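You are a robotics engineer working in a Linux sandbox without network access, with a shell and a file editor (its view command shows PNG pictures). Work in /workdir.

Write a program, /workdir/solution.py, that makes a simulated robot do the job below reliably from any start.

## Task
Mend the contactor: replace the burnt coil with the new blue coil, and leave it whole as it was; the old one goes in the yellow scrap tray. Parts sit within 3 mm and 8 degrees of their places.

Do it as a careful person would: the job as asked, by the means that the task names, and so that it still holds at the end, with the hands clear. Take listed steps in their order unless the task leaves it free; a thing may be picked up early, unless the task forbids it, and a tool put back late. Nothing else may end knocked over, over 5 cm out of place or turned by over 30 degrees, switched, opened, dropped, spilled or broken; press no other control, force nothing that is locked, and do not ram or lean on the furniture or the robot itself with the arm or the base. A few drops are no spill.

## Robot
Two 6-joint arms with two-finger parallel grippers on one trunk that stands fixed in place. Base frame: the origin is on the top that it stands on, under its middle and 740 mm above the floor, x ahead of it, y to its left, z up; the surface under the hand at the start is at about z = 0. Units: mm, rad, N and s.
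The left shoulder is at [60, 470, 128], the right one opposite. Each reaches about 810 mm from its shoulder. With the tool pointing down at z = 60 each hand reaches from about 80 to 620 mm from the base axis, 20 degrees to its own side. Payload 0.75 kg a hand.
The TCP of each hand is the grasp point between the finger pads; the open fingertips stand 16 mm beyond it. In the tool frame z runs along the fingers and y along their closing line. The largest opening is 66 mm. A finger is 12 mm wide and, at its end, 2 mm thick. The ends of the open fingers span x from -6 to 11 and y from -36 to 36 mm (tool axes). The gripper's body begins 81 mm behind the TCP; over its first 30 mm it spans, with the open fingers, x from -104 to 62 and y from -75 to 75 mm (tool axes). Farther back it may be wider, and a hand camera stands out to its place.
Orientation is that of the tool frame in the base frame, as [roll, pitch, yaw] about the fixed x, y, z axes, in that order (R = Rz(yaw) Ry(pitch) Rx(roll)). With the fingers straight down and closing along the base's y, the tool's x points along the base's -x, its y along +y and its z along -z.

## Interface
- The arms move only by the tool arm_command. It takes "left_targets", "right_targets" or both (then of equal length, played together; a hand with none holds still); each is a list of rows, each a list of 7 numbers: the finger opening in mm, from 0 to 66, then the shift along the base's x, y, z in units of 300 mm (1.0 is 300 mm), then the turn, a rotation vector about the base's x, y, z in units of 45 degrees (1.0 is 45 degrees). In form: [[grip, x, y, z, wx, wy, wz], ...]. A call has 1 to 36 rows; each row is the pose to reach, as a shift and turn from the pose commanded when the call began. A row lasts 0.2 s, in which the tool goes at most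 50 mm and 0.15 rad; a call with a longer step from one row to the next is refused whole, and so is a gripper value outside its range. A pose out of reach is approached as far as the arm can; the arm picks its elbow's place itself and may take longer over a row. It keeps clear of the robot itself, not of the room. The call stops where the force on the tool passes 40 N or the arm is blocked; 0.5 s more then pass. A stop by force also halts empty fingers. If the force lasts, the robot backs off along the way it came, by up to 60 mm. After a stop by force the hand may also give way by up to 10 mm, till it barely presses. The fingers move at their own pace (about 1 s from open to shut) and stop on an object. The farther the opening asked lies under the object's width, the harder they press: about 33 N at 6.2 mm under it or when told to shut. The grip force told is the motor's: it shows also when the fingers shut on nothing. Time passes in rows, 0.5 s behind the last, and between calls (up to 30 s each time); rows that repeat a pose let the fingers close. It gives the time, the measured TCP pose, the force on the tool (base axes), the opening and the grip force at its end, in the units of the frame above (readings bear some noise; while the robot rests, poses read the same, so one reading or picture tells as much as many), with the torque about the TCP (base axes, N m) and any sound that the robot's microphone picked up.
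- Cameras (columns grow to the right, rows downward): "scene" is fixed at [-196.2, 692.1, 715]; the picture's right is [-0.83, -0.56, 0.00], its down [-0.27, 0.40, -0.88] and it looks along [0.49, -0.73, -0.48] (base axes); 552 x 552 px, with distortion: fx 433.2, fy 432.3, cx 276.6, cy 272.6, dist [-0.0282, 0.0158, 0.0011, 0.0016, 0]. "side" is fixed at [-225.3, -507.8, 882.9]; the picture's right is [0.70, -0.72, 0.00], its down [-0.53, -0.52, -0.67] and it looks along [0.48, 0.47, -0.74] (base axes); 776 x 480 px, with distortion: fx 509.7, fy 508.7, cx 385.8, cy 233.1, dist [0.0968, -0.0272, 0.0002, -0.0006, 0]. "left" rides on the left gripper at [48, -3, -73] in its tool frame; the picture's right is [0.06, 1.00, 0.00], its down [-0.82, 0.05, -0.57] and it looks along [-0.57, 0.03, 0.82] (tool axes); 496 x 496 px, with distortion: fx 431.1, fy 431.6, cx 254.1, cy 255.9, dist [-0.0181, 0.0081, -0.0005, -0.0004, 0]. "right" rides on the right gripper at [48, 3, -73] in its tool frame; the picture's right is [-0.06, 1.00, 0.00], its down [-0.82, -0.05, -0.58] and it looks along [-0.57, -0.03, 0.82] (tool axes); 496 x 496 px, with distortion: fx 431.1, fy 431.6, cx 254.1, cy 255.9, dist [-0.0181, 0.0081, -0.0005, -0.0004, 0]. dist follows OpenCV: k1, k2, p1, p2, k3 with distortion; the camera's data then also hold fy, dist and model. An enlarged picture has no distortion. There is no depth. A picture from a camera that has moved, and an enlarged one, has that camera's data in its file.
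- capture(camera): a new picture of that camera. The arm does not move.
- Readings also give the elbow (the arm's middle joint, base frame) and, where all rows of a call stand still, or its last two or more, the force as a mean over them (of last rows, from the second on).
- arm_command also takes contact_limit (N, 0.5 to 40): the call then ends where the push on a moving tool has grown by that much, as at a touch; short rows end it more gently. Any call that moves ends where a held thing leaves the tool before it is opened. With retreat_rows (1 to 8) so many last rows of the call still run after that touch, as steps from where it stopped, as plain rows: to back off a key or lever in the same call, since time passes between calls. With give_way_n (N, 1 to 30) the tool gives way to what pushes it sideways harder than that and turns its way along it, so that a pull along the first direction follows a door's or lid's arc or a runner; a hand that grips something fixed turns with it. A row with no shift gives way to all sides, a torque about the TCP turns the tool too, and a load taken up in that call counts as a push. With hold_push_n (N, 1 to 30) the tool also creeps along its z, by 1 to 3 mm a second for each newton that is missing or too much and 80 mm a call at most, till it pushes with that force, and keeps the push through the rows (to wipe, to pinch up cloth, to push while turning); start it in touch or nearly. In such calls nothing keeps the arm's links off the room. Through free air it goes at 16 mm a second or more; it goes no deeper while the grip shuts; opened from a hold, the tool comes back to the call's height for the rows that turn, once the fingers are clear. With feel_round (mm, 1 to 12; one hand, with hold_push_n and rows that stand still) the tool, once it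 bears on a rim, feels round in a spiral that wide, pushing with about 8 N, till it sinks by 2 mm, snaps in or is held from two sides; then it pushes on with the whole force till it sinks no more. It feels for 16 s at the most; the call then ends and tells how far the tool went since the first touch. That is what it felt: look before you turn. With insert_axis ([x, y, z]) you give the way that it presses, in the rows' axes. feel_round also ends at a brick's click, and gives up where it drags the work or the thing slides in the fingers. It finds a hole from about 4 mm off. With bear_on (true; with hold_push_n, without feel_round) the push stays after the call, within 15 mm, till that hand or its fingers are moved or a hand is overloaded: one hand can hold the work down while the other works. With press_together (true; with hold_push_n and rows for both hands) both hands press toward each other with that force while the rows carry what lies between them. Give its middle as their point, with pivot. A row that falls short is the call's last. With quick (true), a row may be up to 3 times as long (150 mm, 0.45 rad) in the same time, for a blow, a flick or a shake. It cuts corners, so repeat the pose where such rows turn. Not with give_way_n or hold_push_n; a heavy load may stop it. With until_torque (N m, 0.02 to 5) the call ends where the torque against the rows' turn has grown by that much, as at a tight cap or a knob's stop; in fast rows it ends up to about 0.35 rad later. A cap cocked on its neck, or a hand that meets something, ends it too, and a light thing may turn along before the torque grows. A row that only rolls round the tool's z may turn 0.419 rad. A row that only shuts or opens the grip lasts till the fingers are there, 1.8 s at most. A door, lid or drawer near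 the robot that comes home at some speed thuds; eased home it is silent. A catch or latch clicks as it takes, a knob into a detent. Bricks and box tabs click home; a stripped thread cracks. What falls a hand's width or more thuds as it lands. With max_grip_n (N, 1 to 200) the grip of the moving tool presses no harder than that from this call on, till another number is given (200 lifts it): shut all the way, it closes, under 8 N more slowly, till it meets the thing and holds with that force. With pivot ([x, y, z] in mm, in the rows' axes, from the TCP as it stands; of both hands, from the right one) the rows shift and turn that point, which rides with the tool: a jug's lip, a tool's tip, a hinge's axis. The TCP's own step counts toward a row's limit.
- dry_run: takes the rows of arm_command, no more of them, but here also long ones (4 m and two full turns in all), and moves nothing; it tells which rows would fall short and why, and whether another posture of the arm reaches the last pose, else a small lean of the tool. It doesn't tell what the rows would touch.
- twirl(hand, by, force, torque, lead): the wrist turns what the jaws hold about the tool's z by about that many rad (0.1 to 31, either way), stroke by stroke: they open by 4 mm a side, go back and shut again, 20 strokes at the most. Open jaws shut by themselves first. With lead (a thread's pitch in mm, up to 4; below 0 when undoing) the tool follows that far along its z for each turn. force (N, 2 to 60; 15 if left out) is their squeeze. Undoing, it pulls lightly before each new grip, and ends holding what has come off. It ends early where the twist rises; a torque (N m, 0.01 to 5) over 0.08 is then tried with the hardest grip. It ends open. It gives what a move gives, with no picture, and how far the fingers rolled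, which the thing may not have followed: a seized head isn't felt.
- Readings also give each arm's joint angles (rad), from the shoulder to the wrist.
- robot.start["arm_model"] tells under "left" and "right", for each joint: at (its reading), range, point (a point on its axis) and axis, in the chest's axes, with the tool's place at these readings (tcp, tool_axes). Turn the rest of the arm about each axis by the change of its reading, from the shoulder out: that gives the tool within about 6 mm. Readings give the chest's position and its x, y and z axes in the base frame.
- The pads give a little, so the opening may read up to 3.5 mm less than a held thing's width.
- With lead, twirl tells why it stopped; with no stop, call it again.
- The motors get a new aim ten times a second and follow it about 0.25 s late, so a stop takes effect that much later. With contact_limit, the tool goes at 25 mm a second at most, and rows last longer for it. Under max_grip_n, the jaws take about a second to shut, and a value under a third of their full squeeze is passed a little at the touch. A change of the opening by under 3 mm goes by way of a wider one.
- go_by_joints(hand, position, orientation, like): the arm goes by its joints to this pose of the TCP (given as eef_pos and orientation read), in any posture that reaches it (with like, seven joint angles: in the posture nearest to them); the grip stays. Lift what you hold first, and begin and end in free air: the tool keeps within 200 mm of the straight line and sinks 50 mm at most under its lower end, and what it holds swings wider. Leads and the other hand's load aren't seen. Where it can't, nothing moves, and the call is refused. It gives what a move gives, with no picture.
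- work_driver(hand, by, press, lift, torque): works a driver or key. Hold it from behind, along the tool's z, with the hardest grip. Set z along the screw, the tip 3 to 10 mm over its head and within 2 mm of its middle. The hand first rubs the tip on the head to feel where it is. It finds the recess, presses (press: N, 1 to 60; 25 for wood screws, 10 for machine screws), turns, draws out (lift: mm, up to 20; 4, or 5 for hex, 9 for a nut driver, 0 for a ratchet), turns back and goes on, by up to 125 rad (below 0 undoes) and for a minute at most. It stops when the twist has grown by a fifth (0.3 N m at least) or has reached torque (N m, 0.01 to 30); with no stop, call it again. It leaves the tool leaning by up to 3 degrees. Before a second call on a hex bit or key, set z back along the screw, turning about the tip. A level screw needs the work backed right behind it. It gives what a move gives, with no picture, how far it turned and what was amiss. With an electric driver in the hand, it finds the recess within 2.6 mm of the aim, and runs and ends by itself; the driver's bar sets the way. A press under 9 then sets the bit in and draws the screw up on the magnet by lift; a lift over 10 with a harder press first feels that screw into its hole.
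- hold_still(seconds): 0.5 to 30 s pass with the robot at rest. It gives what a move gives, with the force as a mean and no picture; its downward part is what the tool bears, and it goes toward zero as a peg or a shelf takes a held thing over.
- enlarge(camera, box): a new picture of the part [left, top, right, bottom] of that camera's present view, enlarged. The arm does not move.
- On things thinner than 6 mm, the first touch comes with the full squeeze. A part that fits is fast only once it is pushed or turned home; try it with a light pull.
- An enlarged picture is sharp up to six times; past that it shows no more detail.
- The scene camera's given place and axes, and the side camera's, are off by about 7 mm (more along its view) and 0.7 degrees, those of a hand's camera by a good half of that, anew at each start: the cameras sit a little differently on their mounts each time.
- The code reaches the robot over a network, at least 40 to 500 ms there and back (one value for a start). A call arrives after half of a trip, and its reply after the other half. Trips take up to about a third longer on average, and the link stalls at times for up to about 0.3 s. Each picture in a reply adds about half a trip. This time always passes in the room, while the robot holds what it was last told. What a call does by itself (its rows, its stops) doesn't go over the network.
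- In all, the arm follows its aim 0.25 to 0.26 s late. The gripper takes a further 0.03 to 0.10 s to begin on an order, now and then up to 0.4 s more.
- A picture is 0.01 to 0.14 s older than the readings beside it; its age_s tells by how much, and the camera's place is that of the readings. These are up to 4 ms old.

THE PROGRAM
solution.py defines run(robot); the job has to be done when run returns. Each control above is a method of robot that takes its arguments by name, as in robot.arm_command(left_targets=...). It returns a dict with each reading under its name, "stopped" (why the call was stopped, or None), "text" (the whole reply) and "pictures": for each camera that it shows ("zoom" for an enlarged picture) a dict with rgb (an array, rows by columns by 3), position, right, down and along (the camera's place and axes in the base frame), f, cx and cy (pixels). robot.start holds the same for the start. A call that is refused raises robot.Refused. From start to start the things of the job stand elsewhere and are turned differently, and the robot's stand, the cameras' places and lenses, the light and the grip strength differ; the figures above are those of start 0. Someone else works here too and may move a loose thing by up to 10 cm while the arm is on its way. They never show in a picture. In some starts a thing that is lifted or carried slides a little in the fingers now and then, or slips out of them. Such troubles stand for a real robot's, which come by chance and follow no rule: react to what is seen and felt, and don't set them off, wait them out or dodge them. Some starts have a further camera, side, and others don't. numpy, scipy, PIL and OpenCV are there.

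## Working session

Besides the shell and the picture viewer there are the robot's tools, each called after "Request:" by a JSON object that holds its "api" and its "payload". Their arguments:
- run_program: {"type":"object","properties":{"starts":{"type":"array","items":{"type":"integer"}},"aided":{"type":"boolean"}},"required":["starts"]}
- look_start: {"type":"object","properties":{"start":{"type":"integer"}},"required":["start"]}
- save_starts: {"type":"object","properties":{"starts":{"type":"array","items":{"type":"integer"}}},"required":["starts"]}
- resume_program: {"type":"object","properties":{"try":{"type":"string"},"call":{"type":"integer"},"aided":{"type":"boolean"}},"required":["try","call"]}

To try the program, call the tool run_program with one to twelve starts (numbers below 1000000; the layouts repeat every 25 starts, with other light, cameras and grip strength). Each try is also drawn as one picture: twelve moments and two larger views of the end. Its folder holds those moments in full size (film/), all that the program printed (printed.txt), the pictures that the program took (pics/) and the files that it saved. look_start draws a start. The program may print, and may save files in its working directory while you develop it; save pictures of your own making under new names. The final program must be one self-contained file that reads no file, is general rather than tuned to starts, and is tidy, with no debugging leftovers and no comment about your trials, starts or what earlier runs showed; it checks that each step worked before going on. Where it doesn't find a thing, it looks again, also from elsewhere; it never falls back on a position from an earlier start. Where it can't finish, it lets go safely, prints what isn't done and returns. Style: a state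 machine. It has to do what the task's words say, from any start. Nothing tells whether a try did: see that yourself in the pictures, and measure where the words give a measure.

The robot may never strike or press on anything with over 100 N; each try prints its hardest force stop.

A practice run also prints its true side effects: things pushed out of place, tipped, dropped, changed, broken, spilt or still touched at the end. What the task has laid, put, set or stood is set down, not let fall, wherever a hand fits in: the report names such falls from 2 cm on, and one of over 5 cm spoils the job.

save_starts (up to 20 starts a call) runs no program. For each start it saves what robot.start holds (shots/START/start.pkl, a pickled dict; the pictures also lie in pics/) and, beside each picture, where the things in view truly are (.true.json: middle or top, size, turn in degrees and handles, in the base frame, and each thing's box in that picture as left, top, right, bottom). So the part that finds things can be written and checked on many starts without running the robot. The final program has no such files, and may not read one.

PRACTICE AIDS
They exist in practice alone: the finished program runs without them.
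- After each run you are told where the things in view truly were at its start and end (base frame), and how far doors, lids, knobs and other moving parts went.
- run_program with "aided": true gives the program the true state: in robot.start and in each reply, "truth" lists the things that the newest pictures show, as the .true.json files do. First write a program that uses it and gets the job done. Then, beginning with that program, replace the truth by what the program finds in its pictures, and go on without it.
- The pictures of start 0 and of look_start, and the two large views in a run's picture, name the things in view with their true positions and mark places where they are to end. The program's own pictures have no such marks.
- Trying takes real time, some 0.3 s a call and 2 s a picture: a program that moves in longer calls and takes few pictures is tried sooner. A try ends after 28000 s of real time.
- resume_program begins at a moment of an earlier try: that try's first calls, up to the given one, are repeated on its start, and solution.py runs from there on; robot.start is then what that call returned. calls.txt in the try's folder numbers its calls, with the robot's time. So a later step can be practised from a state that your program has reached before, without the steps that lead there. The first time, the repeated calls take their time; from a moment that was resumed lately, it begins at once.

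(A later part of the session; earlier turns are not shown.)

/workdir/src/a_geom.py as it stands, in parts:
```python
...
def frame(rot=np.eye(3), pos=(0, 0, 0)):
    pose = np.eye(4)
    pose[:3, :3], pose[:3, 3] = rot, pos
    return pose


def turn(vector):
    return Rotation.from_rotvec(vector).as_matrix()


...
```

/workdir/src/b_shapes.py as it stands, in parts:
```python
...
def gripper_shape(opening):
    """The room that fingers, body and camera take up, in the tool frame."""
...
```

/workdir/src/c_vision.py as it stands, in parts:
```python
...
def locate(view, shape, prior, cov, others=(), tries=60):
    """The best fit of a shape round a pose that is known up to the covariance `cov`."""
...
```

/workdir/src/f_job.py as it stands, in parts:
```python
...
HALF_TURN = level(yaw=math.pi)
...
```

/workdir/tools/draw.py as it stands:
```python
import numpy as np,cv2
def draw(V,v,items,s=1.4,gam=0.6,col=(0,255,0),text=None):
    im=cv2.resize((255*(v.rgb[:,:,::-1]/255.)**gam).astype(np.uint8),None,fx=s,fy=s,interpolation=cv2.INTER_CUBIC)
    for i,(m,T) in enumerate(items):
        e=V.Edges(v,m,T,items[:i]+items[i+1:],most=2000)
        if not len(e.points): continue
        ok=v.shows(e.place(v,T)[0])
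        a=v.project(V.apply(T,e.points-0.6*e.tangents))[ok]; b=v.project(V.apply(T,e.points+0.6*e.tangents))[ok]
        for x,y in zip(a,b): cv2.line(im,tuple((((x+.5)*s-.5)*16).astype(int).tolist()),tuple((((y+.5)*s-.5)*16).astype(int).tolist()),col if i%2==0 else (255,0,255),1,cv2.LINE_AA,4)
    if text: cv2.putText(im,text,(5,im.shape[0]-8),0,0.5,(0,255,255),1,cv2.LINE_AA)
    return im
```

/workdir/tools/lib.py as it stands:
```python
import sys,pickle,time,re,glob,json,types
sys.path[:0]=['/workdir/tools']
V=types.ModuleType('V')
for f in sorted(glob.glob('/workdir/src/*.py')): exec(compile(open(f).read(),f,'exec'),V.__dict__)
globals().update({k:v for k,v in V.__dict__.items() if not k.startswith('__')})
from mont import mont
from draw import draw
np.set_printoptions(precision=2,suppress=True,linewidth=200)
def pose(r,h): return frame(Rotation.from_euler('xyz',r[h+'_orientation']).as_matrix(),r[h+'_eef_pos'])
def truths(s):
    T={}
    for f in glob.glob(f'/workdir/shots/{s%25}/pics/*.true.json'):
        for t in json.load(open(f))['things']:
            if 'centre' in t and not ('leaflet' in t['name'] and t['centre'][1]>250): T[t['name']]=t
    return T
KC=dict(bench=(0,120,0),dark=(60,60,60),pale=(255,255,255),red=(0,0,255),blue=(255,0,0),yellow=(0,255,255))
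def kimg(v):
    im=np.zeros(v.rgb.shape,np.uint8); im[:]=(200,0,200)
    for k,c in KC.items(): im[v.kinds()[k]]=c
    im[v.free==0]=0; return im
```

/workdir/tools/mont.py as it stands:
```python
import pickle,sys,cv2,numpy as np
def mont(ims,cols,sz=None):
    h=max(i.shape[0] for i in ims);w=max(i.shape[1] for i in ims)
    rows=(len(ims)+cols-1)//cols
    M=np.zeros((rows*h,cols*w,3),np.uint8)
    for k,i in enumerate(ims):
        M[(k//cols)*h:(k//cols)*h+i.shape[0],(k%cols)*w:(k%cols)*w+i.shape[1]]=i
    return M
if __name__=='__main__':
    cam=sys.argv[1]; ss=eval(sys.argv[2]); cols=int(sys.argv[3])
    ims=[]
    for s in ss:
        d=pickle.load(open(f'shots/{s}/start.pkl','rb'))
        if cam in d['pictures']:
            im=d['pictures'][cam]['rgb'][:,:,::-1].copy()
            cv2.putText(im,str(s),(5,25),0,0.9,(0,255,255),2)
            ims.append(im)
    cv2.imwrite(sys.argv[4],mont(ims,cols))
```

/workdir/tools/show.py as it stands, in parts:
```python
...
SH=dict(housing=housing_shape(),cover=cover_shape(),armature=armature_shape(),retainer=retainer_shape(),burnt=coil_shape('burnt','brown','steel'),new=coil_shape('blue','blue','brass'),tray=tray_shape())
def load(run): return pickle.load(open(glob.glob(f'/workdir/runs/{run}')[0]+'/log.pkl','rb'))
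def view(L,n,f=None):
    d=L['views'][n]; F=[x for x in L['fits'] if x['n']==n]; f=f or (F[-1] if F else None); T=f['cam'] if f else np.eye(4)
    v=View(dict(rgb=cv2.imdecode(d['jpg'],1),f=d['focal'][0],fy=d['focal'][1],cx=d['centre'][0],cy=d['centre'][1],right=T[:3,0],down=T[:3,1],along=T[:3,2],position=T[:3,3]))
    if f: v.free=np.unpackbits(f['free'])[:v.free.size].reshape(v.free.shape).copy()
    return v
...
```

```bash
cd /workdir && sed -n 420,710p src/f_job.py; cat build.sh; cat dev/drop.py; cat dev/trace.py
```

```text
                raise Setback(f'the fingers met something at the {part.name}')
            if not arm.settle(target, tolerance):
                raise Setback(f'the fingers do not get to the {part.name}')
            if not self.see(arm, self.look(arm), part, 2, 2):
                raise Setback(f'the {part.name} is no longer under the hand')
            if miss(arm.pose, backed(part.pose @ self.approach, distance)) < tolerance + 0.6:
                return

    def align(self, arm, height, tolerance, tries):
        """Brings the load over the middle of the contactor, looking after each move."""
        for _ in range(tries):
            arm.move(raised(self.room.housing, height) @ inv(arm.hold), 10)
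            self.look(arm)
            error = gap(arm.pose @ arm.hold, raised(self.room.housing, height))
            if max(norm(error[:2]), abs(error[2]) / 3, 40 * norm(error[3:])) < tolerance:
                return

    def set_down(self, arm, place):
        """Lowers the load onto a flat place and lets go of it; tells whether it got down there."""
        arm.move(raised(place, 36) @ inv(arm.hold), 12)
        self.look(arm)
        arm.follow(arm.line(arm.pose, raised(place, 8) @ inv(arm.hold), 5), contact_limit=16)
        for _ in range(2):
            arm.press(3, 1.6)
            if (arm.pose @ arm.hold)[2, 3] > place[2, 3] + 5:
                self.look(arm)
            if (arm.pose @ arm.hold)[2, 3] < place[2, 3] + 5:
                part = arm.load
                arm.let_go(min(part.width(inv(arm.hold)) + 14, OPEN))
                part.pose, part.flat = on_level(part.pose, place[2, 3]), True
                return True
        return False

    def depth_left(self, arm):
        self.look(arm)
        return (arm.pose @ arm.hold)[2, 3] - arm.load.seat

    def enter(self, arm):
        """Works the load past the rim at its entry; tells whether it is in."""
        part = arm.load
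        rim = part.entry - part.seat - 2.5
        arm.move(raised(self.room.housing, part.entry - 5) @ inv(arm.hold), 5)
        for _ in range(4):
            if self.depth_left(arm) < rim:
                return tilt_of(arm.pose @ arm.hold) < 4 * DEG
            arm.press(3, 1.2, self.seat(part) @ inv(arm.hold))
        if self.depth_left(arm) > rim and part.size[0] < 60:
            arm.press(8, 0.4, feel_round=4)
        return self.depth_left(arm) < rim

    def press_home(self, arm):
        """Presses the load down to its seat, where the cover has to snap in; tells whether it got there."""
        left = (arm.pose @ arm.hold)[2, 3] - arm.load.seat
        for force in (5, 10, 18):
            arm.press(force, 1.6 + max(left, 0) / 14)
            left = self.depth_left(arm)
            if left < 1.5 and (arm.load is not self.cover or 'snap' in arm.sounds):
                return True
        return False

    def single_out(self):
        """Leaves at most the working hand with a load, and the other one out of its way."""
        if self.other.load or not self.hand.load:
            self.hand.let_go()
        if self.other.load:
            self.hand = self.other
        self.rest(self.other)

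    def restack(self, parts):
        self.stack = parts
        self.room.top = max([HOUSING[2]] + [part.seat + part.size[2] for part in parts])

    def unseat(self, part):
        """Notes that a part is not where it should be, and may lie any way round."""
        self.restack([other for other in self.stack if other is not part])
        part.flat = False

    # ---- states

    def survey(self):
        """Finds the contactor, the leaflet behind it, the tray, the new coil and the free bench."""
        self.rest(self.left)
        self.find_contactor()
        middle = self.room.housing[:3, 3]
        self.room.travel(self.right, self.room.housing @ frame(pos=(110, 0, 185)) @ DOWN)
        self.look(self.right)
        for side in (0, -100, 60):
            self.room.travel(self.right, downward(middle[0] - 40, middle[1] + side, 230, 0))
            if self.room.find_leaflet(self.look(self.right)):
                break
        self.left.set_landmark(self.room.housing, 2, 0.5)
        for point in SURVEY_POINTS[1:5]:
            view = self.overlook(point)
            for thing in (self.tray, self.new):
                if view and thing.pose is None:
                    self.spot(self.hand, view, thing)
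        for thing in (self.tray, self.new):
            if thing.pose is None:
                self.search(thing)
        if self.ease(self.new, self.new.pose, False) < 3:
            self.steps.insert(0, (self.new, State.PARK))
        self.surveyed = True
        return State.AIM

    def aim(self):
        """Begins a step; measures the tray while the hand is still empty."""
        if not self.steps:
            return State.FINISH
        if self.goal is not State.SCRAP:
            return State.FIND
        for _ in range(3):
            view = self.overlook(self.tray.pose[:2, 3], 200)
            if view and self.see(self.hand, view, self.tray, 8, 4):
                return State.FIND
            if not (view and self.spot(self.hand, view, self.tray)):
                self.search(self.tray)
        raise Setback('cannot get a close look at the tray')

    def find(self):
        """Brings a hand over the step's part and measures where that is."""
        part = self.part
        if part in self.stack:
            part.pose = self.seat(part)
        for _ in range(4):
            arm, self.approach = self.choose_grasp(part)
            self.use(arm)
            self.room.travel(arm, part.pose @ self.approach @ STAND_OFF)
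            view, expected = self.look(arm), part.pose
            if part.flat and self.see(arm, view, part, 6, 5):
                return State.GRASP
            if part in self.stack:
                self.unseat(part)
            if not self.spot(arm, view, part):
                self.search(part)
            elif miss(part.pose, expected) < 9:
                return State.GRASP
        raise Setback(f'cannot get a close look at the {part.name}')

    def grasp(self):
        arm, part, approach = self.hand, self.part, self.approach
        hover = FINGERTIP + 12 - apply(inv(approach), box_corners(part.size))[:, 2].min()
        opening = self.gape(part, approach)[0]
        if opening < OPEN or not part.flat:
            arm.move(backed(part.pose @ approach, max(-(inv(part.pose @ approach) @ arm.pose)[2, 3], hover)), 15)
        if opening < OPEN:
            arm.set_fingers(opening)
        self.hindered.append(part.pose @ approach)
        self.close_in(arm, hover, 3.0)
        self.close_in(arm, 0, 1.6)
        arm.set_fingers(0)
        if not -4.5 < arm.reading('opening') - part.width(approach) < 1.5:
            raise Setback(f'the fingers did not get the {part.name}')
        self.hindered.clear()
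        short = (inv(arm.pose) @ part.pose @ approach)[:3, 3] * (1, 0, 1)
        arm.load, arm.hold = part, frame(pos=short) @ inv(part.squared(approach))
        return State.RELEASE if self.other.load else State.LIFT

    def lift(self):
        arm, part = self.hand, self.part
        self.restack([other for other in self.stack if other is not part])
        if self.on_contactor(part.pose):
            arm.move(raised(arm.pose, max(part.entry - part.pose[2, 3], 0) + 8), 4)
        else:
            arm.move(raised(arm.pose, 25), 6)
        self.look(arm)
        if part is self.new and arm.hold[0, 0] < 0:
            arm.hold = arm.hold @ HALF_TURN
        if not from_top(arm.hold):
            return State.OFFER
        ready = self.handy(arm, inv(arm.hold)) if self.goal is State.FIT else arm is self.right
        return self.goal if ready else State.PARK

    def offer(self):
        """Holds up a part that had fallen over, and brings the other hand to take it from its top."""
        giver, taker, part = self.hand, self.other, self.part
        self.approach, meeting = self.choose_meeting(giver)
        self.room.travel(giver, self.room.station(giver))
        giver.reach(meeting @ inv(giver.hold))
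        self.look(giver)
        part.pose, self.hand = giver.pose @ giver.hold, taker
        ready = part.pose @ self.approach @ STAND_OFF
        self.room.travel(taker, self.room.station(taker))
        taker.reach(nudge(ready, [0, 70 * np.sign(taker.shoulder[1]), 0, 0, 0, 0]))
        taker.move(ready, 20)
        if not self.see(taker, self.look(taker), part, 8, 6):
            raise Setback(f'cannot make out the {part.name} in the {giver.side} hand')
        return State.GRASP

    def release(self):
        """The hand that offered the part lets go of it."""
        self.other.let_go()
        self.rest(self.other)
        return State.PARK

    def park(self):
        arm, part = self.hand, self.part
        for _ in range(3):
            place = self.choose_place(arm)
            self.room.travel(arm, place @ inv(arm.hold))
            if self.set_down(arm, place):
                return State.CHECK if self.goal is State.PARK else State.AIM
            self.blocked.append((place, part.size[:2] / 2))
        raise Setback(f'something is in the way of the {part.name}')

    def scrap(self):
        arm, tray = self.hand, self.tray
        place = self.choose_place_in_tray(arm)
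        self.room.travel(arm, raised(place, CRUISE) @ inv(arm.hold))
        if self.look(arm).overlap(tray.kind, tray.pose, tray.size) < 0.6:
            raise Setback('the tray is no longer under the hand')
        if not self.set_down(arm, place):
            raise Setback('the burnt coil does not get down into the tray')
        self.burnt.flat = False
        return State.CHECK

    def fit(self):
        arm, part = self.hand, self.part
        self.room.travel(arm, self.seat(part) @ inv(arm.hold))
        self.look(arm)
        for _ in range(3):
            self.align(arm, part.entry + 18, 2.5, 2)
            self.align(arm, part.entry + 5, 1.0, 4)
            arm.sounds = ''
            if self.enter(arm) and self.press_home(arm):
                arm.let_go()
                part.flat = True
                self.restack(self.stack + [part])
                return State.CHECK
        raise Setback(f'the {part.name} does not go in')

    def check(self):
        """Looks whether the part is where the step was to bring it."""
        arm, part = self.hand, self.part
        over = downward(*part.pose[:2, 3], part.pose[2, 3] + part.size[2] + 65, heading_of(arm.pose))
        self.room.travel(arm, over @ frame(pos=(35, 0, 0)))
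        view = self.look(arm)
        if not self.see(arm, view, part, 3, 3):
            self.unseat(part)
            raise Setback(f'the {part.name} is not where it was put')
        if self.goal is State.FIT and norm(part.pose[:2, 3] - self.room.housing[:2, 3]) > 1.8:
            raise Setback(f'the {part.name} sits off its place')
        view.hide_box(part.pose, part.size)
        if self.goal is State.SCRAP and view.overlap(self.tray.kind, self.tray.pose, self.tray.size) < 0.6:
            raise Setback('the burnt coil is not in the tray')
        self.steps.pop(0)
        self.setbacks = 0
        return State.AIM

    def recover(self):
        if not self.surveyed:
            return State.SURVEY
        self.single_out()
        if self.hand.load:
            return State.PARK if from_top(self.hand.hold) else State.OFFER
        if self.steps and self.part not in self.stack:
            if self.hindered:
                self.review(self.part)
            if self.setbacks > 1 or not self.part.flat:
                self.part.flat = False
                self.search(self.part)
        return State.AIM

    def finish(self):
        self.rest(self.right)
        print('The contactor is mended and the burnt coil lies in the scrap tray.')
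        return State.END

    def give_up(self):
        """Says what is left to do, and lowers what is still held onto the bench."""
        print('Not done: ' + ', '.join(f'{goal.name.lower()} the {part.name}' for part, goal in self.steps))
        with contextlib.suppress(Setback, self.robot.Refused):
            self.single_out()
            if self.hand.load:
                self.hand.hold = inv(self.hand.load.approach())
                self.room.travel(self.hand, self.choose_place(self.hand) @ inv(self.hand.hold))
        for _ in range(2 if self.hand.load else 0):
            self.hand.press(3, 6.0)
        self.hand.let_go()
        self.rest(self.hand)
        return State.END


def run(robot):
    Job(robot).run()
#!/bin/bash
cd /workdir; cat src/*.py > solution.py
[ "$1" = final ] || cat dev/trace.py >> solution.py
[ "$1" = drop ] && cat dev/drop.py >> solution.py
python -m py_compile solution.py && wc -l solution.py


# ==== practice only: lets a part fall on the way, to try the recovery
_DROP = dict(rng=None, armed=None, p=0.6, left=4, nasty=0.7)
_cmd2 = Arm.command
def _rows(self, steps, k):
    rows = [[float(v) for v in (self.grip if i < k else 66, *s[:3] / 300, *s[3:] / (45 * DEG))] for i, s in enumerate(steps)]
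    self.reply = self.robot.arm_command(**{f'{self.side}_targets': rows})
def _dropping(self, steps, **o):
    d = _DROP; j = _J[0]
    if d['rng'] is None: d['rng'] = np.random.default_rng(int(abs(self.robot.start['right_ft_force'][0] * 977 + self.robot.start['right_eef_pos'][0] * 1310)))
    rng = d['rng']
    if not (j.left.load or j.right.load): d['armed'] = None
    elif d['armed'] is None:
        d['armed'] = rng.uniform(15, 220) if d['left'] and rng.random() < d['p'] and self.load and self.load.flat else 1e9
    if self.load and not o:
        way = np.cumsum([norm(b[:3] - a[:3]) for a, b in zip([np.zeros(6)] + list(steps), steps)])
        if way[-1] > d['armed']:
            k = int((way > d['armed']).argmax()); d['left'] -= 1; d['armed'] = 1e9
            if rng.random() < d['nasty']:
                _rows(self, list(steps[:k + 1]), 99)
                up = max(0, (150 if outside(self.pose[:3, 3], j.room.housing, BODY) < 70 else 105) - self.pose[2, 3]) + rng.uniform(0, 15)
                axis = self.pose[:3, 0] * rng.choice([-1, 1]) + 0.4 * rng.normal() * self.pose[:3, 1]
                step = np.r_[0, 0, up, unit(axis) * rng.uniform(35, 58) * DEG]
                _rows(self, paced([step * [1, 1, 1, 0, 0, 0], step]), 99)
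                _say('DROP nasty', self.load.name, _f(self.pose @ self.hold, 1))
                _rows(self, [np.zeros(6)] * 3, 0)
                _rows(self, paced([step * [0, 0, 0, -1, -1, -1]]), 0)
            else:
                _rows(self, (list(steps) + [steps[-1]] * 2)[:k + 3], k)
                _say('DROP', self.load.name, _f(self.pose @ self.hold, 1))
            self.slack[:] = 0
            lost, self.load = self.load, None; self.grip = 66
            lost.pose, lost.flat = self.pose @ self.hold, False
            raise Setback(f'the {lost.name} slipped out of the fingers')
        d['armed'] -= way[-1]
    return _cmd2(self, steps, **o)
Arm.command = _dropping
MOST_SETBACKS = 4


# ==== development tracing (not part of the final program)
import pickle as _pk, time as _tm, traceback as _tb, sys as _sys
np.set_printoptions(precision=1, suppress=True, linewidth=200)
_L = dict(views=[], fits=[], lines=[]); _J = [None]; _T = [0, None]
def _say(*a): _L['lines'].append(f'{_T[0]:6.1f} ' + ' '.join(str(x) for x in a))
_QUIET = [0]
def _f(p, part=0): return f'({p[0,3]:.1f} {p[1,3]:.1f} {p[2,3]:.1f} y{yaw_of(p)/DEG:.1f} t{(tilt_of(p) if part else math.pi-tilt_of(p))/DEG:.1f})'
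def _name(shape):
    j = _J[0]
    for k, v in (vars(j).items() if j else ()):
        if v is shape or getattr(v, 'shape', None) is shape: return k
    return 'whole' if len(shape.boxes) else 'fingers'
_vi = View.__init__
def _vinit(self, pic):
    _vi(self, pic); self.n = len(_L['views'])
    _L['views'].append(dict(jpg=cv2.imencode('.jpg', self.rgb, [1, 97])[1], focal=self.focal, centre=self.centre, truth=_T[1], t=_T[0]))
View.__init__ = _vinit
_loc = locate
def locate(view, shape, prior, cov, others=(), **k):
    f = _loc(view, shape, prior, cov, others, **k)
    if f.count:
        g = gap(prior, f.pose)
        _L['fits'].append(dict(n=view.n, name=_name(shape), cam=view.pose.copy(), pose=f.pose, prior=prior, cov=cov, sup=f.support, count=f.count,
                               free=np.packbits(view.free), others=[(_name(s), p) for s, p in others]))
        (_QUIET[0] and f.support < 0.62) or _say(f'   v{view.n} {_name(shape)} {f.support:.2f}/{f.count}', _f(f.pose, 1), f'd {norm(g[:3]):.1f} {norm(g[3:])/DEG:.1f} m{g@np.linalg.solve(cov,g):.0f}')
    return f
_cmd = Arm.command
def _command(self, steps, **o):
    try: return _cmd(self, steps, **o)
    finally:
        _T[0] = self.reply['t']
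        _say(f' {self.side[0]} #{_N[0]} {'cmd'} n{len(steps)} g{self.grip:.0f}', _f(self.pose), f"o{self.reading('opening'):.1f} F", np.array(self.reading('ft_force')),
             ' '.join(f'{k[:4]}={v}' for k, v in o.items() if k != 'insert_axis'), (self.reply['stopped'] or '')[:150],
             ' | '.join(l for l in self.reply['text'].split('\n') if not l.startswith(('left', 'right', 'chest', 't:', 'stopped', 'truth')))[:260])
Arm.command = _command
_sw = Arm.swing
def _swing(self, target):
    try: return _sw(self, target)
    finally:
        _T[0] = self.reply['t']
        _say(f' {self.side[0]} #{_N[0]} swing', _f(self.pose), np.array(self.reading('joint angles')), (self.reply['stopped'] or '')[:150])
Arm.swing = _swing
_sp = Job.spot
def _spot(self, arm, view, thing):
    t0 = _tm.process_time(); snap = None
    if not thing.flat:
        a = {k: v for k, v in vars(arm).items() if k not in ('robot', 'load')}; a['reply'] = {k: v for k, v in a['reply'].items() if k != 'pictures'}
        snap = dict(n=view.n, cam=view.pose.copy(), free=np.packbits(view.free), arm=_pk.loads(_pk.dumps(a)), room=dict(vars(self.room), bare=None), thing=thing.name,
                    things={t.name: (t.pose, t.flat) for t in self.things}, stack=[t.name for t in self.stack], truth=dict(_TR))
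        _L.setdefault('snaps', []).append(snap)
    _QUIET[0] = 1
    try: found = _sp(self, arm, view, thing)
    finally: _QUIET[0] = 0
    if snap: snap['found'] = thing.pose if found else None
    _say('  SPOT', f'v{view.n}', thing.name, _f(thing.pose @ thing.to_middle, 1) if found else 'no', f'{_tm.process_time() - t0:.0f}s')
    return found
Job.spot = _spot
_cg = Job.choose_grasp
def _choose(self, part):
    arm, a = _cg(self, part)
    if part not in self.stack:
        tool = part.pose @ a
        _say('  GRIP', arm.side, 'across', a[:3, 1], 'along', a[:3, 2], 'at', a[:3, 3], f'gape {np.array(self.gape(part, a))} spare {self.room.margin_to_work(arm, tool, False):.0f}')
    return arm, a
Job.choose_grasp = _choose
def _wrap(name):
    fn = getattr(Job, name)
    def w(self, *a):
        _J[0] = self; _say('==', name.upper(), self.steps[0][0].name if self.steps else '')
        try: return fn(self, *a)
        except Exception as e: _say('!!', repr(e)); raise
    setattr(Job, name, w)
for _s in State:
    if hasattr(Job, _s.name.lower()): _wrap(_s.name.lower())
_N = [0]
class _Robot:
    def __init__(s, r): s.r = r; s.start = r.start; s.Refused = r.Refused
    def __getattr__(s, k):
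        def call(**a):
            _N[0] += 1; r = getattr(s.r, k)(**a)
            if 'truth' in r:
                if k == 'capture':
                    for t in r['truth']:
                        if 'centre' in t and any(w in t['name'] for w in ('coil', 'arc', 'armat', 'tray')):
                            key = t['name']; val = (t['centre'], t['yaw'], t.get('tilt'))
                            if _TR.get(key) != val: _TR[key] = val; _say('      TRUE', key, *val)
                _T[1] = r['truth']
            return r
        return call
_TR = {}
_run = run
def run(robot):
    t0 = _tm.process_time()
    try: _run(_Robot(robot))
    except Exception: print(_tb.format_exc()[-900:]); _say(_tb.format_exc())
    j = _J[0]
    if j: _L['room'] = dict(vars(j.room)); _say('offsets', j.right.state[:6] / DEG, j.left.state[:6] / DEG)
    _say('cpu', round(_tm.process_time() - t0), 'pictures', len(_L['views']))
    open('trace.txt', 'w').write('\n'.join(_L['lines'])); _pk.dump(_L, open('log.pkl', 'wb'))
```

```bash
cd /workdir && ls; ls tools; cat tools/sub.py tools/rec.py tools/show.py; ls runs 2>/dev/null | tail -40
```

```text
__pycache__
build.sh
dev
pics
runs
shots
solution.py
src
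src_v1
src_v2
src_v3
start0
tools
view
ba.py
crop.py
draw.py
fing.py
fric.py
hold.py
ins.py
kin.py
kin2.py
lib.py
m2.py
map.py
mc.py
mont.py
pics.py
plan.py
rec.py
rep.py
show.py
snap.py
snap1.py
sub.py
summ.py
t1.py
t10.py
t11.py
t12.py
t13.py
t14.py
t15.py
t16.py
t2.py
t3.py
t4.py
t5.py
t6.py
t7.py
t8.py
t9.py
tags.py
def sub(path, old, new, cnt=1):
    s=open(path).read(); assert s.count(old)>=1, (path, old[:70]); open(path,'w').write(s.replace(old,new,cnt))
def between(path, start, end, new):
    s=open(path).read(); i=s.index(start); j=s.index(end,i) if end else len(s); open(path,'w').write(s[:i]+new+s[j:])
A,B,C,D,E,F=[f'/workdir/src/{n}.py' for n in 'a_geom b_shapes c_vision d_arm e_room f_job'.split()]
import sys,glob,re
# the story of each recovery
for d in sorted(sum((glob.glob(f'/workdir/runs/{a}*') for a in sys.argv[1:]),[])):
    L=open(d+'/trace.txt').read().split('\n'); print('##',d.split('/')[-1],L[-1].strip()); on=None
    for l in L:
        if 'slipped' in l: on=re.search(r'the (.*) slipped',l)[1].split()[-1] if 'coil' not in l else ('blue' if 'new' in l else 'burnt'); shown=0
        if 'DROP' in l or '!!' in l and 'slipped' not in l or 'Traceback' in l: print(l[:150])
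        elif on:
            if 'TRUE' in l and on in l and shown<2: print(l[:150]); shown+=1
            if any(k in l for k in ('SPOT','GRIP','OFFER','RELEASE','stopped')): print(l[:170])
            if '== CHECK' in l: on=None
from lib import *
# show.py run cols scale n[:name] ...
SH=dict(housing=housing_shape(),cover=cover_shape(),armature=armature_shape(),retainer=retainer_shape(),burnt=coil_shape('burnt','brown','steel'),new=coil_shape('blue','blue','brass'),tray=tray_shape())
def load(run): return pickle.load(open(glob.glob(f'/workdir/runs/{run}')[0]+'/log.pkl','rb'))
def view(L,n,f=None):
    d=L['views'][n]; F=[x for x in L['fits'] if x['n']==n]; f=f or (F[-1] if F else None); T=f['cam'] if f else np.eye(4)
    v=View(dict(rgb=cv2.imdecode(d['jpg'],1),f=d['focal'][0],fy=d['focal'][1],cx=d['centre'][0],cy=d['centre'][1],right=T[:3,0],down=T[:3,1],along=T[:3,2],position=T[:3,3]))
    if f: v.free=np.unpackbits(f['free'])[:v.free.size].reshape(v.free.shape).copy()
    return v
if __name__=='__main__':
    ims=[]
    for a in sys.argv[3:]:
        if 'start' in a: L=load(a); continue
        n,_,name=a.partition(':'); n=int(n); F=[x for x in L['fits'] if x['n']==n and x['name']==name]
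        f=max(F,key=lambda x:x['sup']*x['count']) if F else None; v=view(L,n,f)
        ims.append(draw(V,v,[(SH[name],f['pose'])] if f else [],float(sys.argv[2]),0.75,text=f"{a} "+(f"{f['sup']:.2f}/{f['count']}" if f else '')))
    cv2.imwrite('/workdir/view/a.png',mont(ims,int(sys.argv[1])))
023_start47
023_start50
023_start51
023_start52
024_start47
024_start51
024_start53
024_start54
025_start51
025_start54
025_start55
025_start56
026_start49
026_start57
026_start58
026_start59
026_start60
026_start61
026_start62
026_start63
026_start64
026_start65
026_start66
026_start67
027_start57
027_start68
027_start69
027_start70
027_start71
027_start72
027_start73
027_start74
028_start51
028_start75
028_start76
028_start77
028_start78
028_start79
028_start80
028_start81
```

```bash
cd /workdir && python tools/rec.py 028_start75 028_start76 028_start80 | cut -c1-165; grep -n "v56 \|v57 \|v58 \|v59 \|v60 " runs/028_start75/trace.txt | cut -c1-150 | head -20
```

```text
## 028_start75 796.7 cpu 320 pictures 75
  53.0 DROP nasty arc cover (125.6 -76.0 111.9 y-87.9 t40.9)
  66.8       TRUE grey arc cover [102.0, -71.0, 12.0] -123.0 0
  66.8   SPOT v15 arc cover (102.8 -73.3 12.5 y-123.2 t0.6) 26s
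  66.8   GRIP right across [ 0. -1.  0.] along [ 0.  0. -1.] at [-3.  0. 22.] gape [66.   6.3] spare 13
  95.5   SPOT v16 arc cover (102.4 -72.7 11.8 y-123.3 t0.0) 28s
 136.7       TRUE grey arc cover [103.0, -71.0, 33.0] -123.0 1
 214.0 DROP retainer (215.8 -18.7 105.0 y-90.4 t0.8)
 221.3       TRUE white coil retainer [250.0, -70.0, 51.0] -89.0 0
 221.3   SPOT v32 retainer (249.9 -74.3 56.7 y-90.2 t7.3) 18s
 221.3   GRIP right across [ 0. -1.  0.] along [-0.1  0.  -1. ] at [-1.7  0.  18.9] gape [66.  11.4] spare 120
 241.6   SPOT v33 retainer (250.8 -72.8 51.2 y-88.9 t0.7) 17s
 271.4       TRUE white coil retainer [250.0, -70.0, 63.0] -90.0 1
 315.7 DROP nasty burnt coil (269.3 -68.1 167.6 y-94.7 t51.1)
 330.4       TRUE burnt coil [395.0, -89.0, 22.0] 67.0 90
 330.4   SPOT v43 burnt coil no 20s
 352.7   SPOT v44 burnt coil no 19s
 376.2   SPOT v46 burnt coil (395.6 -89.3 14.2 y-113.3 t89.1) 15s
 396.0   GRIP right across [ 0.  0. -1.] along [-0.1  1.   0. ] at [ -1.9 -15.7  13. ] gape [66.  8.] spare 27
 403.2   SPOT v48 burnt coil (395.7 -91.5 19.6 y-113.1 t89.3) 17s
 403.2   GRIP right across [0. 0. 1.] along [ 0. -1.  0.] at [-3.1 15.5 13. ] gape [66.   9.7] spare 28
 424.4   SPOT v49 burnt coil (395.8 -91.3 19.6 y-113.0 t89.6) 15s
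 457.4       TRUE burnt coil [396.0, -90.0, 37.0] 67.0 90
 457.4 == OFFER burnt coil
 490.7 !! Setback('the burnt coil is no longer under the hand')
 500.3 == OFFER burnt coil
 522.7 !! Setback('cannot make out the burnt coil in the right hand')
 532.2 == OFFER burnt coil
 568.9 == RELEASE burnt coil
 610.2   GRIP right across [0. 1. 0.] along [ 0.  0. -1.] at [ 3.   0.  28.5] gape [66.   7.6] spare 5
 633.3 DROP nasty burnt coil (245.5 8.4 147.1 y-0.3 t10.6)
 646.8       TRUE burnt coil [253.0, 37.0, 25.0] 79.0 90
 646.8   SPOT v69 burnt coil (255.2 35.6 22.2 y-179.2 t89.7) 19s
 671.0   GRIP left across [0. 1. 0.] along [-1.  0. -0.] at [15.5  0.  10.1] gape [66. 11.] spare 92
 681.6   SPOT v71 burnt coil (252.9 35.3 23.2 y125.4 t89.7) 21s
 681.6   GRIP right across [0. 1. 0.] along [-1.  0. -0.] at [15.5  0.  10.1] gape [66.   8.4] spare 25
 716.2   SPOT v72 burnt coil (254.1 36.1 23.3 y-163.3 t89.9) 15s
 716.2   GRIP left across [0. 1. 0.] along [-1.  0. -0.] at [15.5  0.  10. ] gape [66. 11.] spare 89
 742.8   SPOT v73 burnt coil (252.9 35.5 22.9 y89.6 t89.7) 18s
 742.8   GRIP right across [0. 1. 0.] along [-1.  0. -0.] at [15.5  0.  10.1] gape [66.   8.2] spare 25
 771.2   SPOT v74 burnt coil (254.0 36.2 23.2 y-113.9 t89.8) 12s
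 771.2 !! Setback('cannot get a close look at the burnt coil')
## 028_start76 864.6 cpu 435 pictures 93
  72.0 DROP armature (310.6 -162.3 107.0 y-90.4 t0.0)
  78.6       TRUE red armature [333.0, -105.0, 12.0] -68.0 180
  78.6   SPOT v19 armature (334.8 -101.2 4.5 y-68.0 t178.4) 16s
  78.6 !! Setback('no hand can reach the armature')
 113.6   SPOT v20 armature (334.5 -105.3 10.0 y-68.1 t178.2) 16s
 113.6   GRIP right across [0. 1. 0.] along [-0.4  0.   0.9] at [41.5  0.  -0.2] gape [39.   0.5] spare 24
 147.6   SPOT v21 armature (333.6 -105.2 10.6 y-68.2 t178.7) 14s
 173.0       TRUE red armature [332.0, -105.0, 31.0] -68.0 179
 173.0 == OFFER armature
 208.0 == RELEASE armature
 262.3 DROP nasty retainer (313.1 -135.6 141.5 y-85.8 t38.9)
 273.6       TRUE white coil retainer [320.0, -131.0, 20.0] 168.0 91
 273.6   SPOT v35 retainer (321.5 -130.0 17.4 y-12.2 t89.3) 15s
 273.6   GRIP right across [0. 0. 1.] along [ 0.1 -1.   0. ] at [-16.1  13.    4.5] gape [66.   6.9] spare 91
 296.3   SPOT v36 retainer (323.2 -132.3 22.2 y-12.0 t86.0) 16s
 325.3       TRUE white coil retainer [320.0, -131.0, 42.0] 168.0 93
 325.3 == OFFER retainer
 358.9 == RELEASE retainer
 416.3 DROP nasty burnt coil (270.0 -54.0 139.2 y-76.3 t53.9)
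 428.9   SPOT v51 burnt coil no 19s
 449.3   SPOT v52 burnt coil no 17s
 469.5   SPOT v54 burnt coil (419.6 -151.9 13.2 y-80.9 t1.6) 13s
 486.2   GRIP right across [1. 0. 0.] along [ 0.   0.2 -1. ] at [ 0.  -5.9 28.4] gape [66.   8.1] spare 10
 497.7   SPOT v56 burnt coil (420.6 -151.1 14.0 y-81.2 t2.5) 22s
 526.4 !! Setback('the fingers do not get to the burnt coil')
 533.5   SPOT v58 retainer (283.5 51.0 4.5 y-4.5 t0.0) 1s
 533.5   SPOT v58 armature (208.7 77.3 12.0 y-92.7 t0.0) 1s
 533.5   SPOT v58 arc cover (383.3 -67.5 12.0 y-76.2 t0.0) 1s
 533.5   SPOT v58 new coil (110.6 2.3 13.0 y-173.8 t0.0) 1s
 533.5   SPOT v58 scrap tray no 1s
 541.3   SPOT v59 burnt coil (419.8 -151.4 11.8 y-81.0 t0.8) 19s
 564.2   GRIP right across [-1.  -0.1  0.2] along [-0.2  0.4 -0.9] at [ 2.3 -3.4 33.7] gape [57.   1.7] spare 12
 580.9   SPOT v61 burnt coil no 14s
 596.6   SPOT v62 burnt coil (418.7 -150.7 13.6 y-80.6 t1.2) 13s
 596.6   GRIP right across [-1.  0.  0.] along [ 0.   0.4 -0.9] at [ 0.  -3.5 29.9] gape [57.  -1.7] spare 18
 619.3   SPOT v63 burnt coil no 12s
 633.0   SPOT v64 burnt coil (419.6 -150.9 13.1 y-80.9 t1.0) 11s
 633.0   GRIP right across [ 0.9  0.1 -0.4] along [-0.4  0.2 -0.9] at [ 4.5 -5.8 31.4] gape [66.   3.2] spare 2
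 659.2   SPOT v65 burnt coil (419.2 -151.3 11.9 y-81.0 t0.8) 18s
 706.9 !! Setback('the fingers did not get the burnt coil')
 714.4   SPOT v74 retainer (283.4 51.2 4.5 y-4.1 t0.0) 1s
 714.4   SPOT v74 armature (208.6 76.4 12.0 y-93.0 t0.0) 1s
 714.4   SPOT v74 arc cover (380.2 -54.5 12.0 y-77.1 t0.0) 1s
 714.4   SPOT v74 new coil no 1s
 714.4   SPOT v74 scrap tray no 1s
 719.7   SPOT v75 burnt coil (416.4 -130.2 13.1 y-80.0 t0.9) 13s
 736.6   GRIP right across [ 0.9  0.1 -0.4] along [-0.4  0.2 -0.9] at [ 4.5 -5.8 31.4] gape [66.   3.3] spare 1
 748.2   SPOT v77 burnt coil (415.5 -130.1 12.2 y-79.9 t0.8) 13s
 783.3 !! Setback('the fingers did not get the burnt coil')
 792.4   SPOT v84 retainer (283.5 51.3 4.5 y-4.2 t0.0) 0s
 792.4   SPOT v84 armature (208.5 77.8 12.0 y-92.8 t0.0) 0s
 792.4   SPOT v84 arc cover (375.1 -36.8 12.0 y-77.5 t0.0) 1s
 792.4   SPOT v84 new coil (109.1 3.0 13.0 y-179.6 t0.0) 1s
 792.4   SPOT v84 scrap tray no 1s
 796.7   SPOT v85 burnt coil (412.3 -111.6 13.2 y-78.0 t0.8) 10s
 810.6   GRIP right across [ 0.9  0.1 -0.4] along [-0.4  0.2 -0.9] at [ 4.5 -5.9 31.4] gape [66.   3.3] spare 1
 820.5   SPOT v87 burnt coil (411.7 -111.7 12.6 y-77.8 t0.4) 11s
 849.6 !! Setback('the fingers did not get the burnt coil')
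## 028_start80 359.4 cpu 310 pictures 35
  88.4 DROP arc cover (198.5 -67.4 106.4 y-90.0 t0.5)
  94.1       TRUE grey arc cover [250.0, -70.0, 91.0] -90.0 0
  94.1   SPOT v19 arc cover (259.9 -73.6 91.1 y-90.4 t0.7) 22s
  94.1   GRIP right across [ 0. -1.  0.] along [-0.  0. -1.] at [-2.9  0.  22. ] gape [66.   6.3] spare 95
 118.7   SPOT v20 arc cover (259.7 -73.3 90.8 y-90.5 t0.4) 25s
 155.7       TRUE grey arc cover [251.0, -69.0, 101.0] -90.0 1
 186.3 DROP nasty armature (274.6 -87.7 139.3 y-87.4 t41.9)
 197.2       TRUE red armature [380.0, -41.0, 14.0] -80.0 55
 197.2   SPOT v30 armature no 14s
 212.7   SPOT v31 armature (393.3 -38.5 3.3 y-79.8 t54.4) 13s
 212.7 !! Setback('no hand can reach the armature')
 248.9   SPOT v32 armature (390.3 -42.4 9.0 y-80.6 t53.7) 13s
 248.9 !! Setback('no hand can reach the armature')
 284.3   SPOT v33 armature (390.4 -43.0 11.0 y-80.4 t54.2) 13s
 284.3 !! Setback('no hand can reach the armature')
 319.1   SPOT v34 armature (390.7 -45.6 16.3 y-80.5 t57.6) 13s
 319.1 !! Setback('no hand can reach the armature')
412: 490.7    v56 burnt 0.56/163 (235.9 95.6 207.2 y179.8 t13.0) d 1.7 0.6 m0
426: 514.9    v57 burnt 0.90/45 (233.8 95.7 205.1 y-179.8 t13.5) d 0.1 0.1 m0
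431: 522.7    v58 burnt 0.60/163 (235.6 97.2 206.0 y-179.6 t12.3) d 2.5 1.6 m0
445: 546.9    v59 burnt 0.93/47 (233.9 96.0 203.1 y179.7 t13.4) d 0.2 0.0 m0
451: 555.6    v60 burnt 0.63/163 (235.7 97.5 204.1 y-179.8 t11.6) d 2.6 2.1 m0
```

```bash
cd /workdir && cat tools/lib.py | head -30; cat tools/snap.py
```

```text
import sys,pickle,time,re,glob,json,types
sys.path[:0]=['/workdir/tools']
V=types.ModuleType('V')
for f in sorted(glob.glob('/workdir/src/*.py')): exec(compile(open(f).read(),f,'exec'),V.__dict__)
globals().update({k:v for k,v in V.__dict__.items() if not k.startswith('__')})
from mont import mont
from draw import draw
np.set_printoptions(precision=2,suppress=True,linewidth=200)
def pose(r,h): return frame(Rotation.from_euler('xyz',r[h+'_orientation']).as_matrix(),r[h+'_eef_pos'])
def truths(s):
    T={}
    for f in glob.glob(f'/workdir/shots/{s%25}/pics/*.true.json'):
        for t in json.load(open(f))['things']:
            if 'centre' in t and not ('leaflet' in t['name'] and t['centre'][1]>250): T[t['name']]=t
    return T
KC=dict(bench=(0,120,0),dark=(60,60,60),pale=(255,255,255),red=(0,0,255),blue=(255,0,0),yellow=(0,255,255))
def kimg(v):
    im=np.zeros(v.rgb.shape,np.uint8); im[:]=(200,0,200)
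    for k,c in KC.items(): im[v.kinds()[k]]=c
    im[v.free==0]=0; return im
from show import *
import os
# snap.py RUNGLOB... : replays the finder on the saved snapshots
s0=pickle.load(open('/workdir/shots/0/start.pkl','rb'))
class R: start=s0; Refused=Exception
TN={'arc cover':'grey arc cover','armature':'red armature','retainer':'white coil retainer','burnt coil':'burnt coil','new coil':'new blue coil'}
def setup(L,S):
    j=Job(R()); arm=getattr(j,S['arm']['side']); vars(arm).update(S['arm']); vars(j.room).update(S['room']); j.hand=arm
    for t in j.things: t.pose,t.flat=S['things'][t.name]
    j.stack=[t for n in S['stack'] for t in j.things if t.name==n]
    v=view(L,S['n'],dict(cam=S['cam'],free=S['free'])); return j,arm,v,[t for t in j.things if t.name==S['thing']][0]
def one(a):
    run,k=a; L=load(run); S=L['snaps'][k]; j,arm,v,t=setup(L,S); t0=time.process_time(); log=[]
    lk=j.likely
    def likely(view,thing,fit):
        r=lk(view,thing,fit); log.append((fit.merit,r,fit)); return r
    j.likely=likely
    ok=j.spot(arm,v,t); c,yaw,tilt=S['truth'].get(TN[t.name],([0,0,0],0,0))
    out=f"{run} v{S['n']} {t.name[:8]:8} true {c} {yaw} {tilt} "
    if ok:
        m=(t.pose@t.to_middle)[:3,3]; d=m-c; ti=tilt_of(t.pose)/DEG
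        good=norm(d)<22 and (abs(ti-tilt)<10 or t in (j.retainer,j.burnt) and abs(180-ti-tilt)<10)
        out+=f"{'ok ' if good else 'BAD'} d{np.round(d)} t{ti:.0f}"
        if os.environ.get('G'):
            for a in (j.left,j.right): a.mount=arm.mount
            t1=time.process_time()
            try: a,ap=j.choose_grasp(t); out+=f" [{a.side[0]} y{np.round(ap[:3,1],1)} z{np.round(ap[:3,2],1)} {np.round(ap[:3,3])} {np.round(j.gape(t,ap))} {time.process_time()-t1:.0f}s]"
            except Setback: out+=f' [NO GRASP {time.process_time()-t1:.0f}s]'
    else: out+='none'
    log.sort(key=lambda x:-x[0])
    out+=' |'+' '.join(f"{'+' if r else '-'}{f.support:.2f}/{f.count}" for _,r,f in log[:3])+f' {time.process_time()-t0:.0f}s'
    im=draw(V,v,[(t.shape,t.pose)] if ok else [],1.0,0.75,text=f"{run[:3]}_{run.split('start')[1]} {S['n']} {t.name}")
    return out,im,(not ok or not good)
if __name__=='__main__':
    import multiprocessing as mp, os
    jobs=[]
    for g in sys.argv[1:]:
        for d in sorted(glob.glob(f'/workdir/runs/{g}*')):
            run=d.split('/')[-1]; jobs+=[(run,k) for k in range(len(load(run).get('snaps',[])))]
    cv2.setNumThreads(1)
    with mp.get_context('spawn').Pool(min(os.cpu_count(),8)) as p: res=p.map(one,jobs,1)
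    for r in res: print(r[0])
    bad=[r[1] for r in res if r[2]][:12] or [r[1] for r in res][:8]
    cv2.imwrite('/workdir/view/a.png',mont(bad,4))
```

```bash
cd /workdir && cat > tools/t17.py <<'E'
from show import *
L=load('028_start75')
sh=SH['burnt']
held=frame(np.c_[np.cross([0,0,1],[0,-1,0]),[0,0,1],[0,-1,0]],(-3.1,15.5,13))
ims=[]
for n in (55,56,58,60,61,62):
    F=[x for x in L['fits'] if x['n']==n and x['name']=='burnt']
    if not F: continue
    f=F[0]; v=view(L,n,f); out=[]
    for name,h in (('none',None),('a',held),('b',HALF_TURN@held),('c',frame(turn([math.pi,0,0]),(0,0,26))@held),('d',HALF_TURN@frame(turn([math.pi,0,0]),(0,0,26))@held)):
        o=[] if h is None else [(gripper_shape(26),f['prior']@h)]
        g=locate(v,sh,f['prior'],f['cov'],o); out.append(f'{name} {g.support:.2f}/{g.count}')
    print(n,out)
    ims.append(draw(V,v,[(sh,f['pose'])],1.0,0.75,text=str(n)))
cv2.imwrite('/workdir/view/a.png',mont(ims,3))
E
cd tools && python t17.py
```

```text
55 ['none 0.62/163', 'a 0.67/133', 'b 0.56/134', 'c 0.57/135', 'd 0.65/136']
56 ['none 0.57/163', 'a 0.68/117', 'b 0.52/144', 'c 0.53/145', 'd 0.68/123']
58 ['none 0.59/163', 'a 0.65/145', 'b 0.53/114', 'c 0.51/117', 'd 0.64/144']
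60 ['none 0.63/163', 'a 0.69/145', 'b 0.56/113', 'c 0.55/117', 'd 0.69/144']
61 ['none 0.67/163', 'a 0.71/145', 'b 0.59/123', 'c 0.59/122', 'd 0.70/144']
62 ['none 0.66/163', 'a 0.73/143', 'b 0.60/116', 'c 0.58/119', 'd 0.72/144']
```

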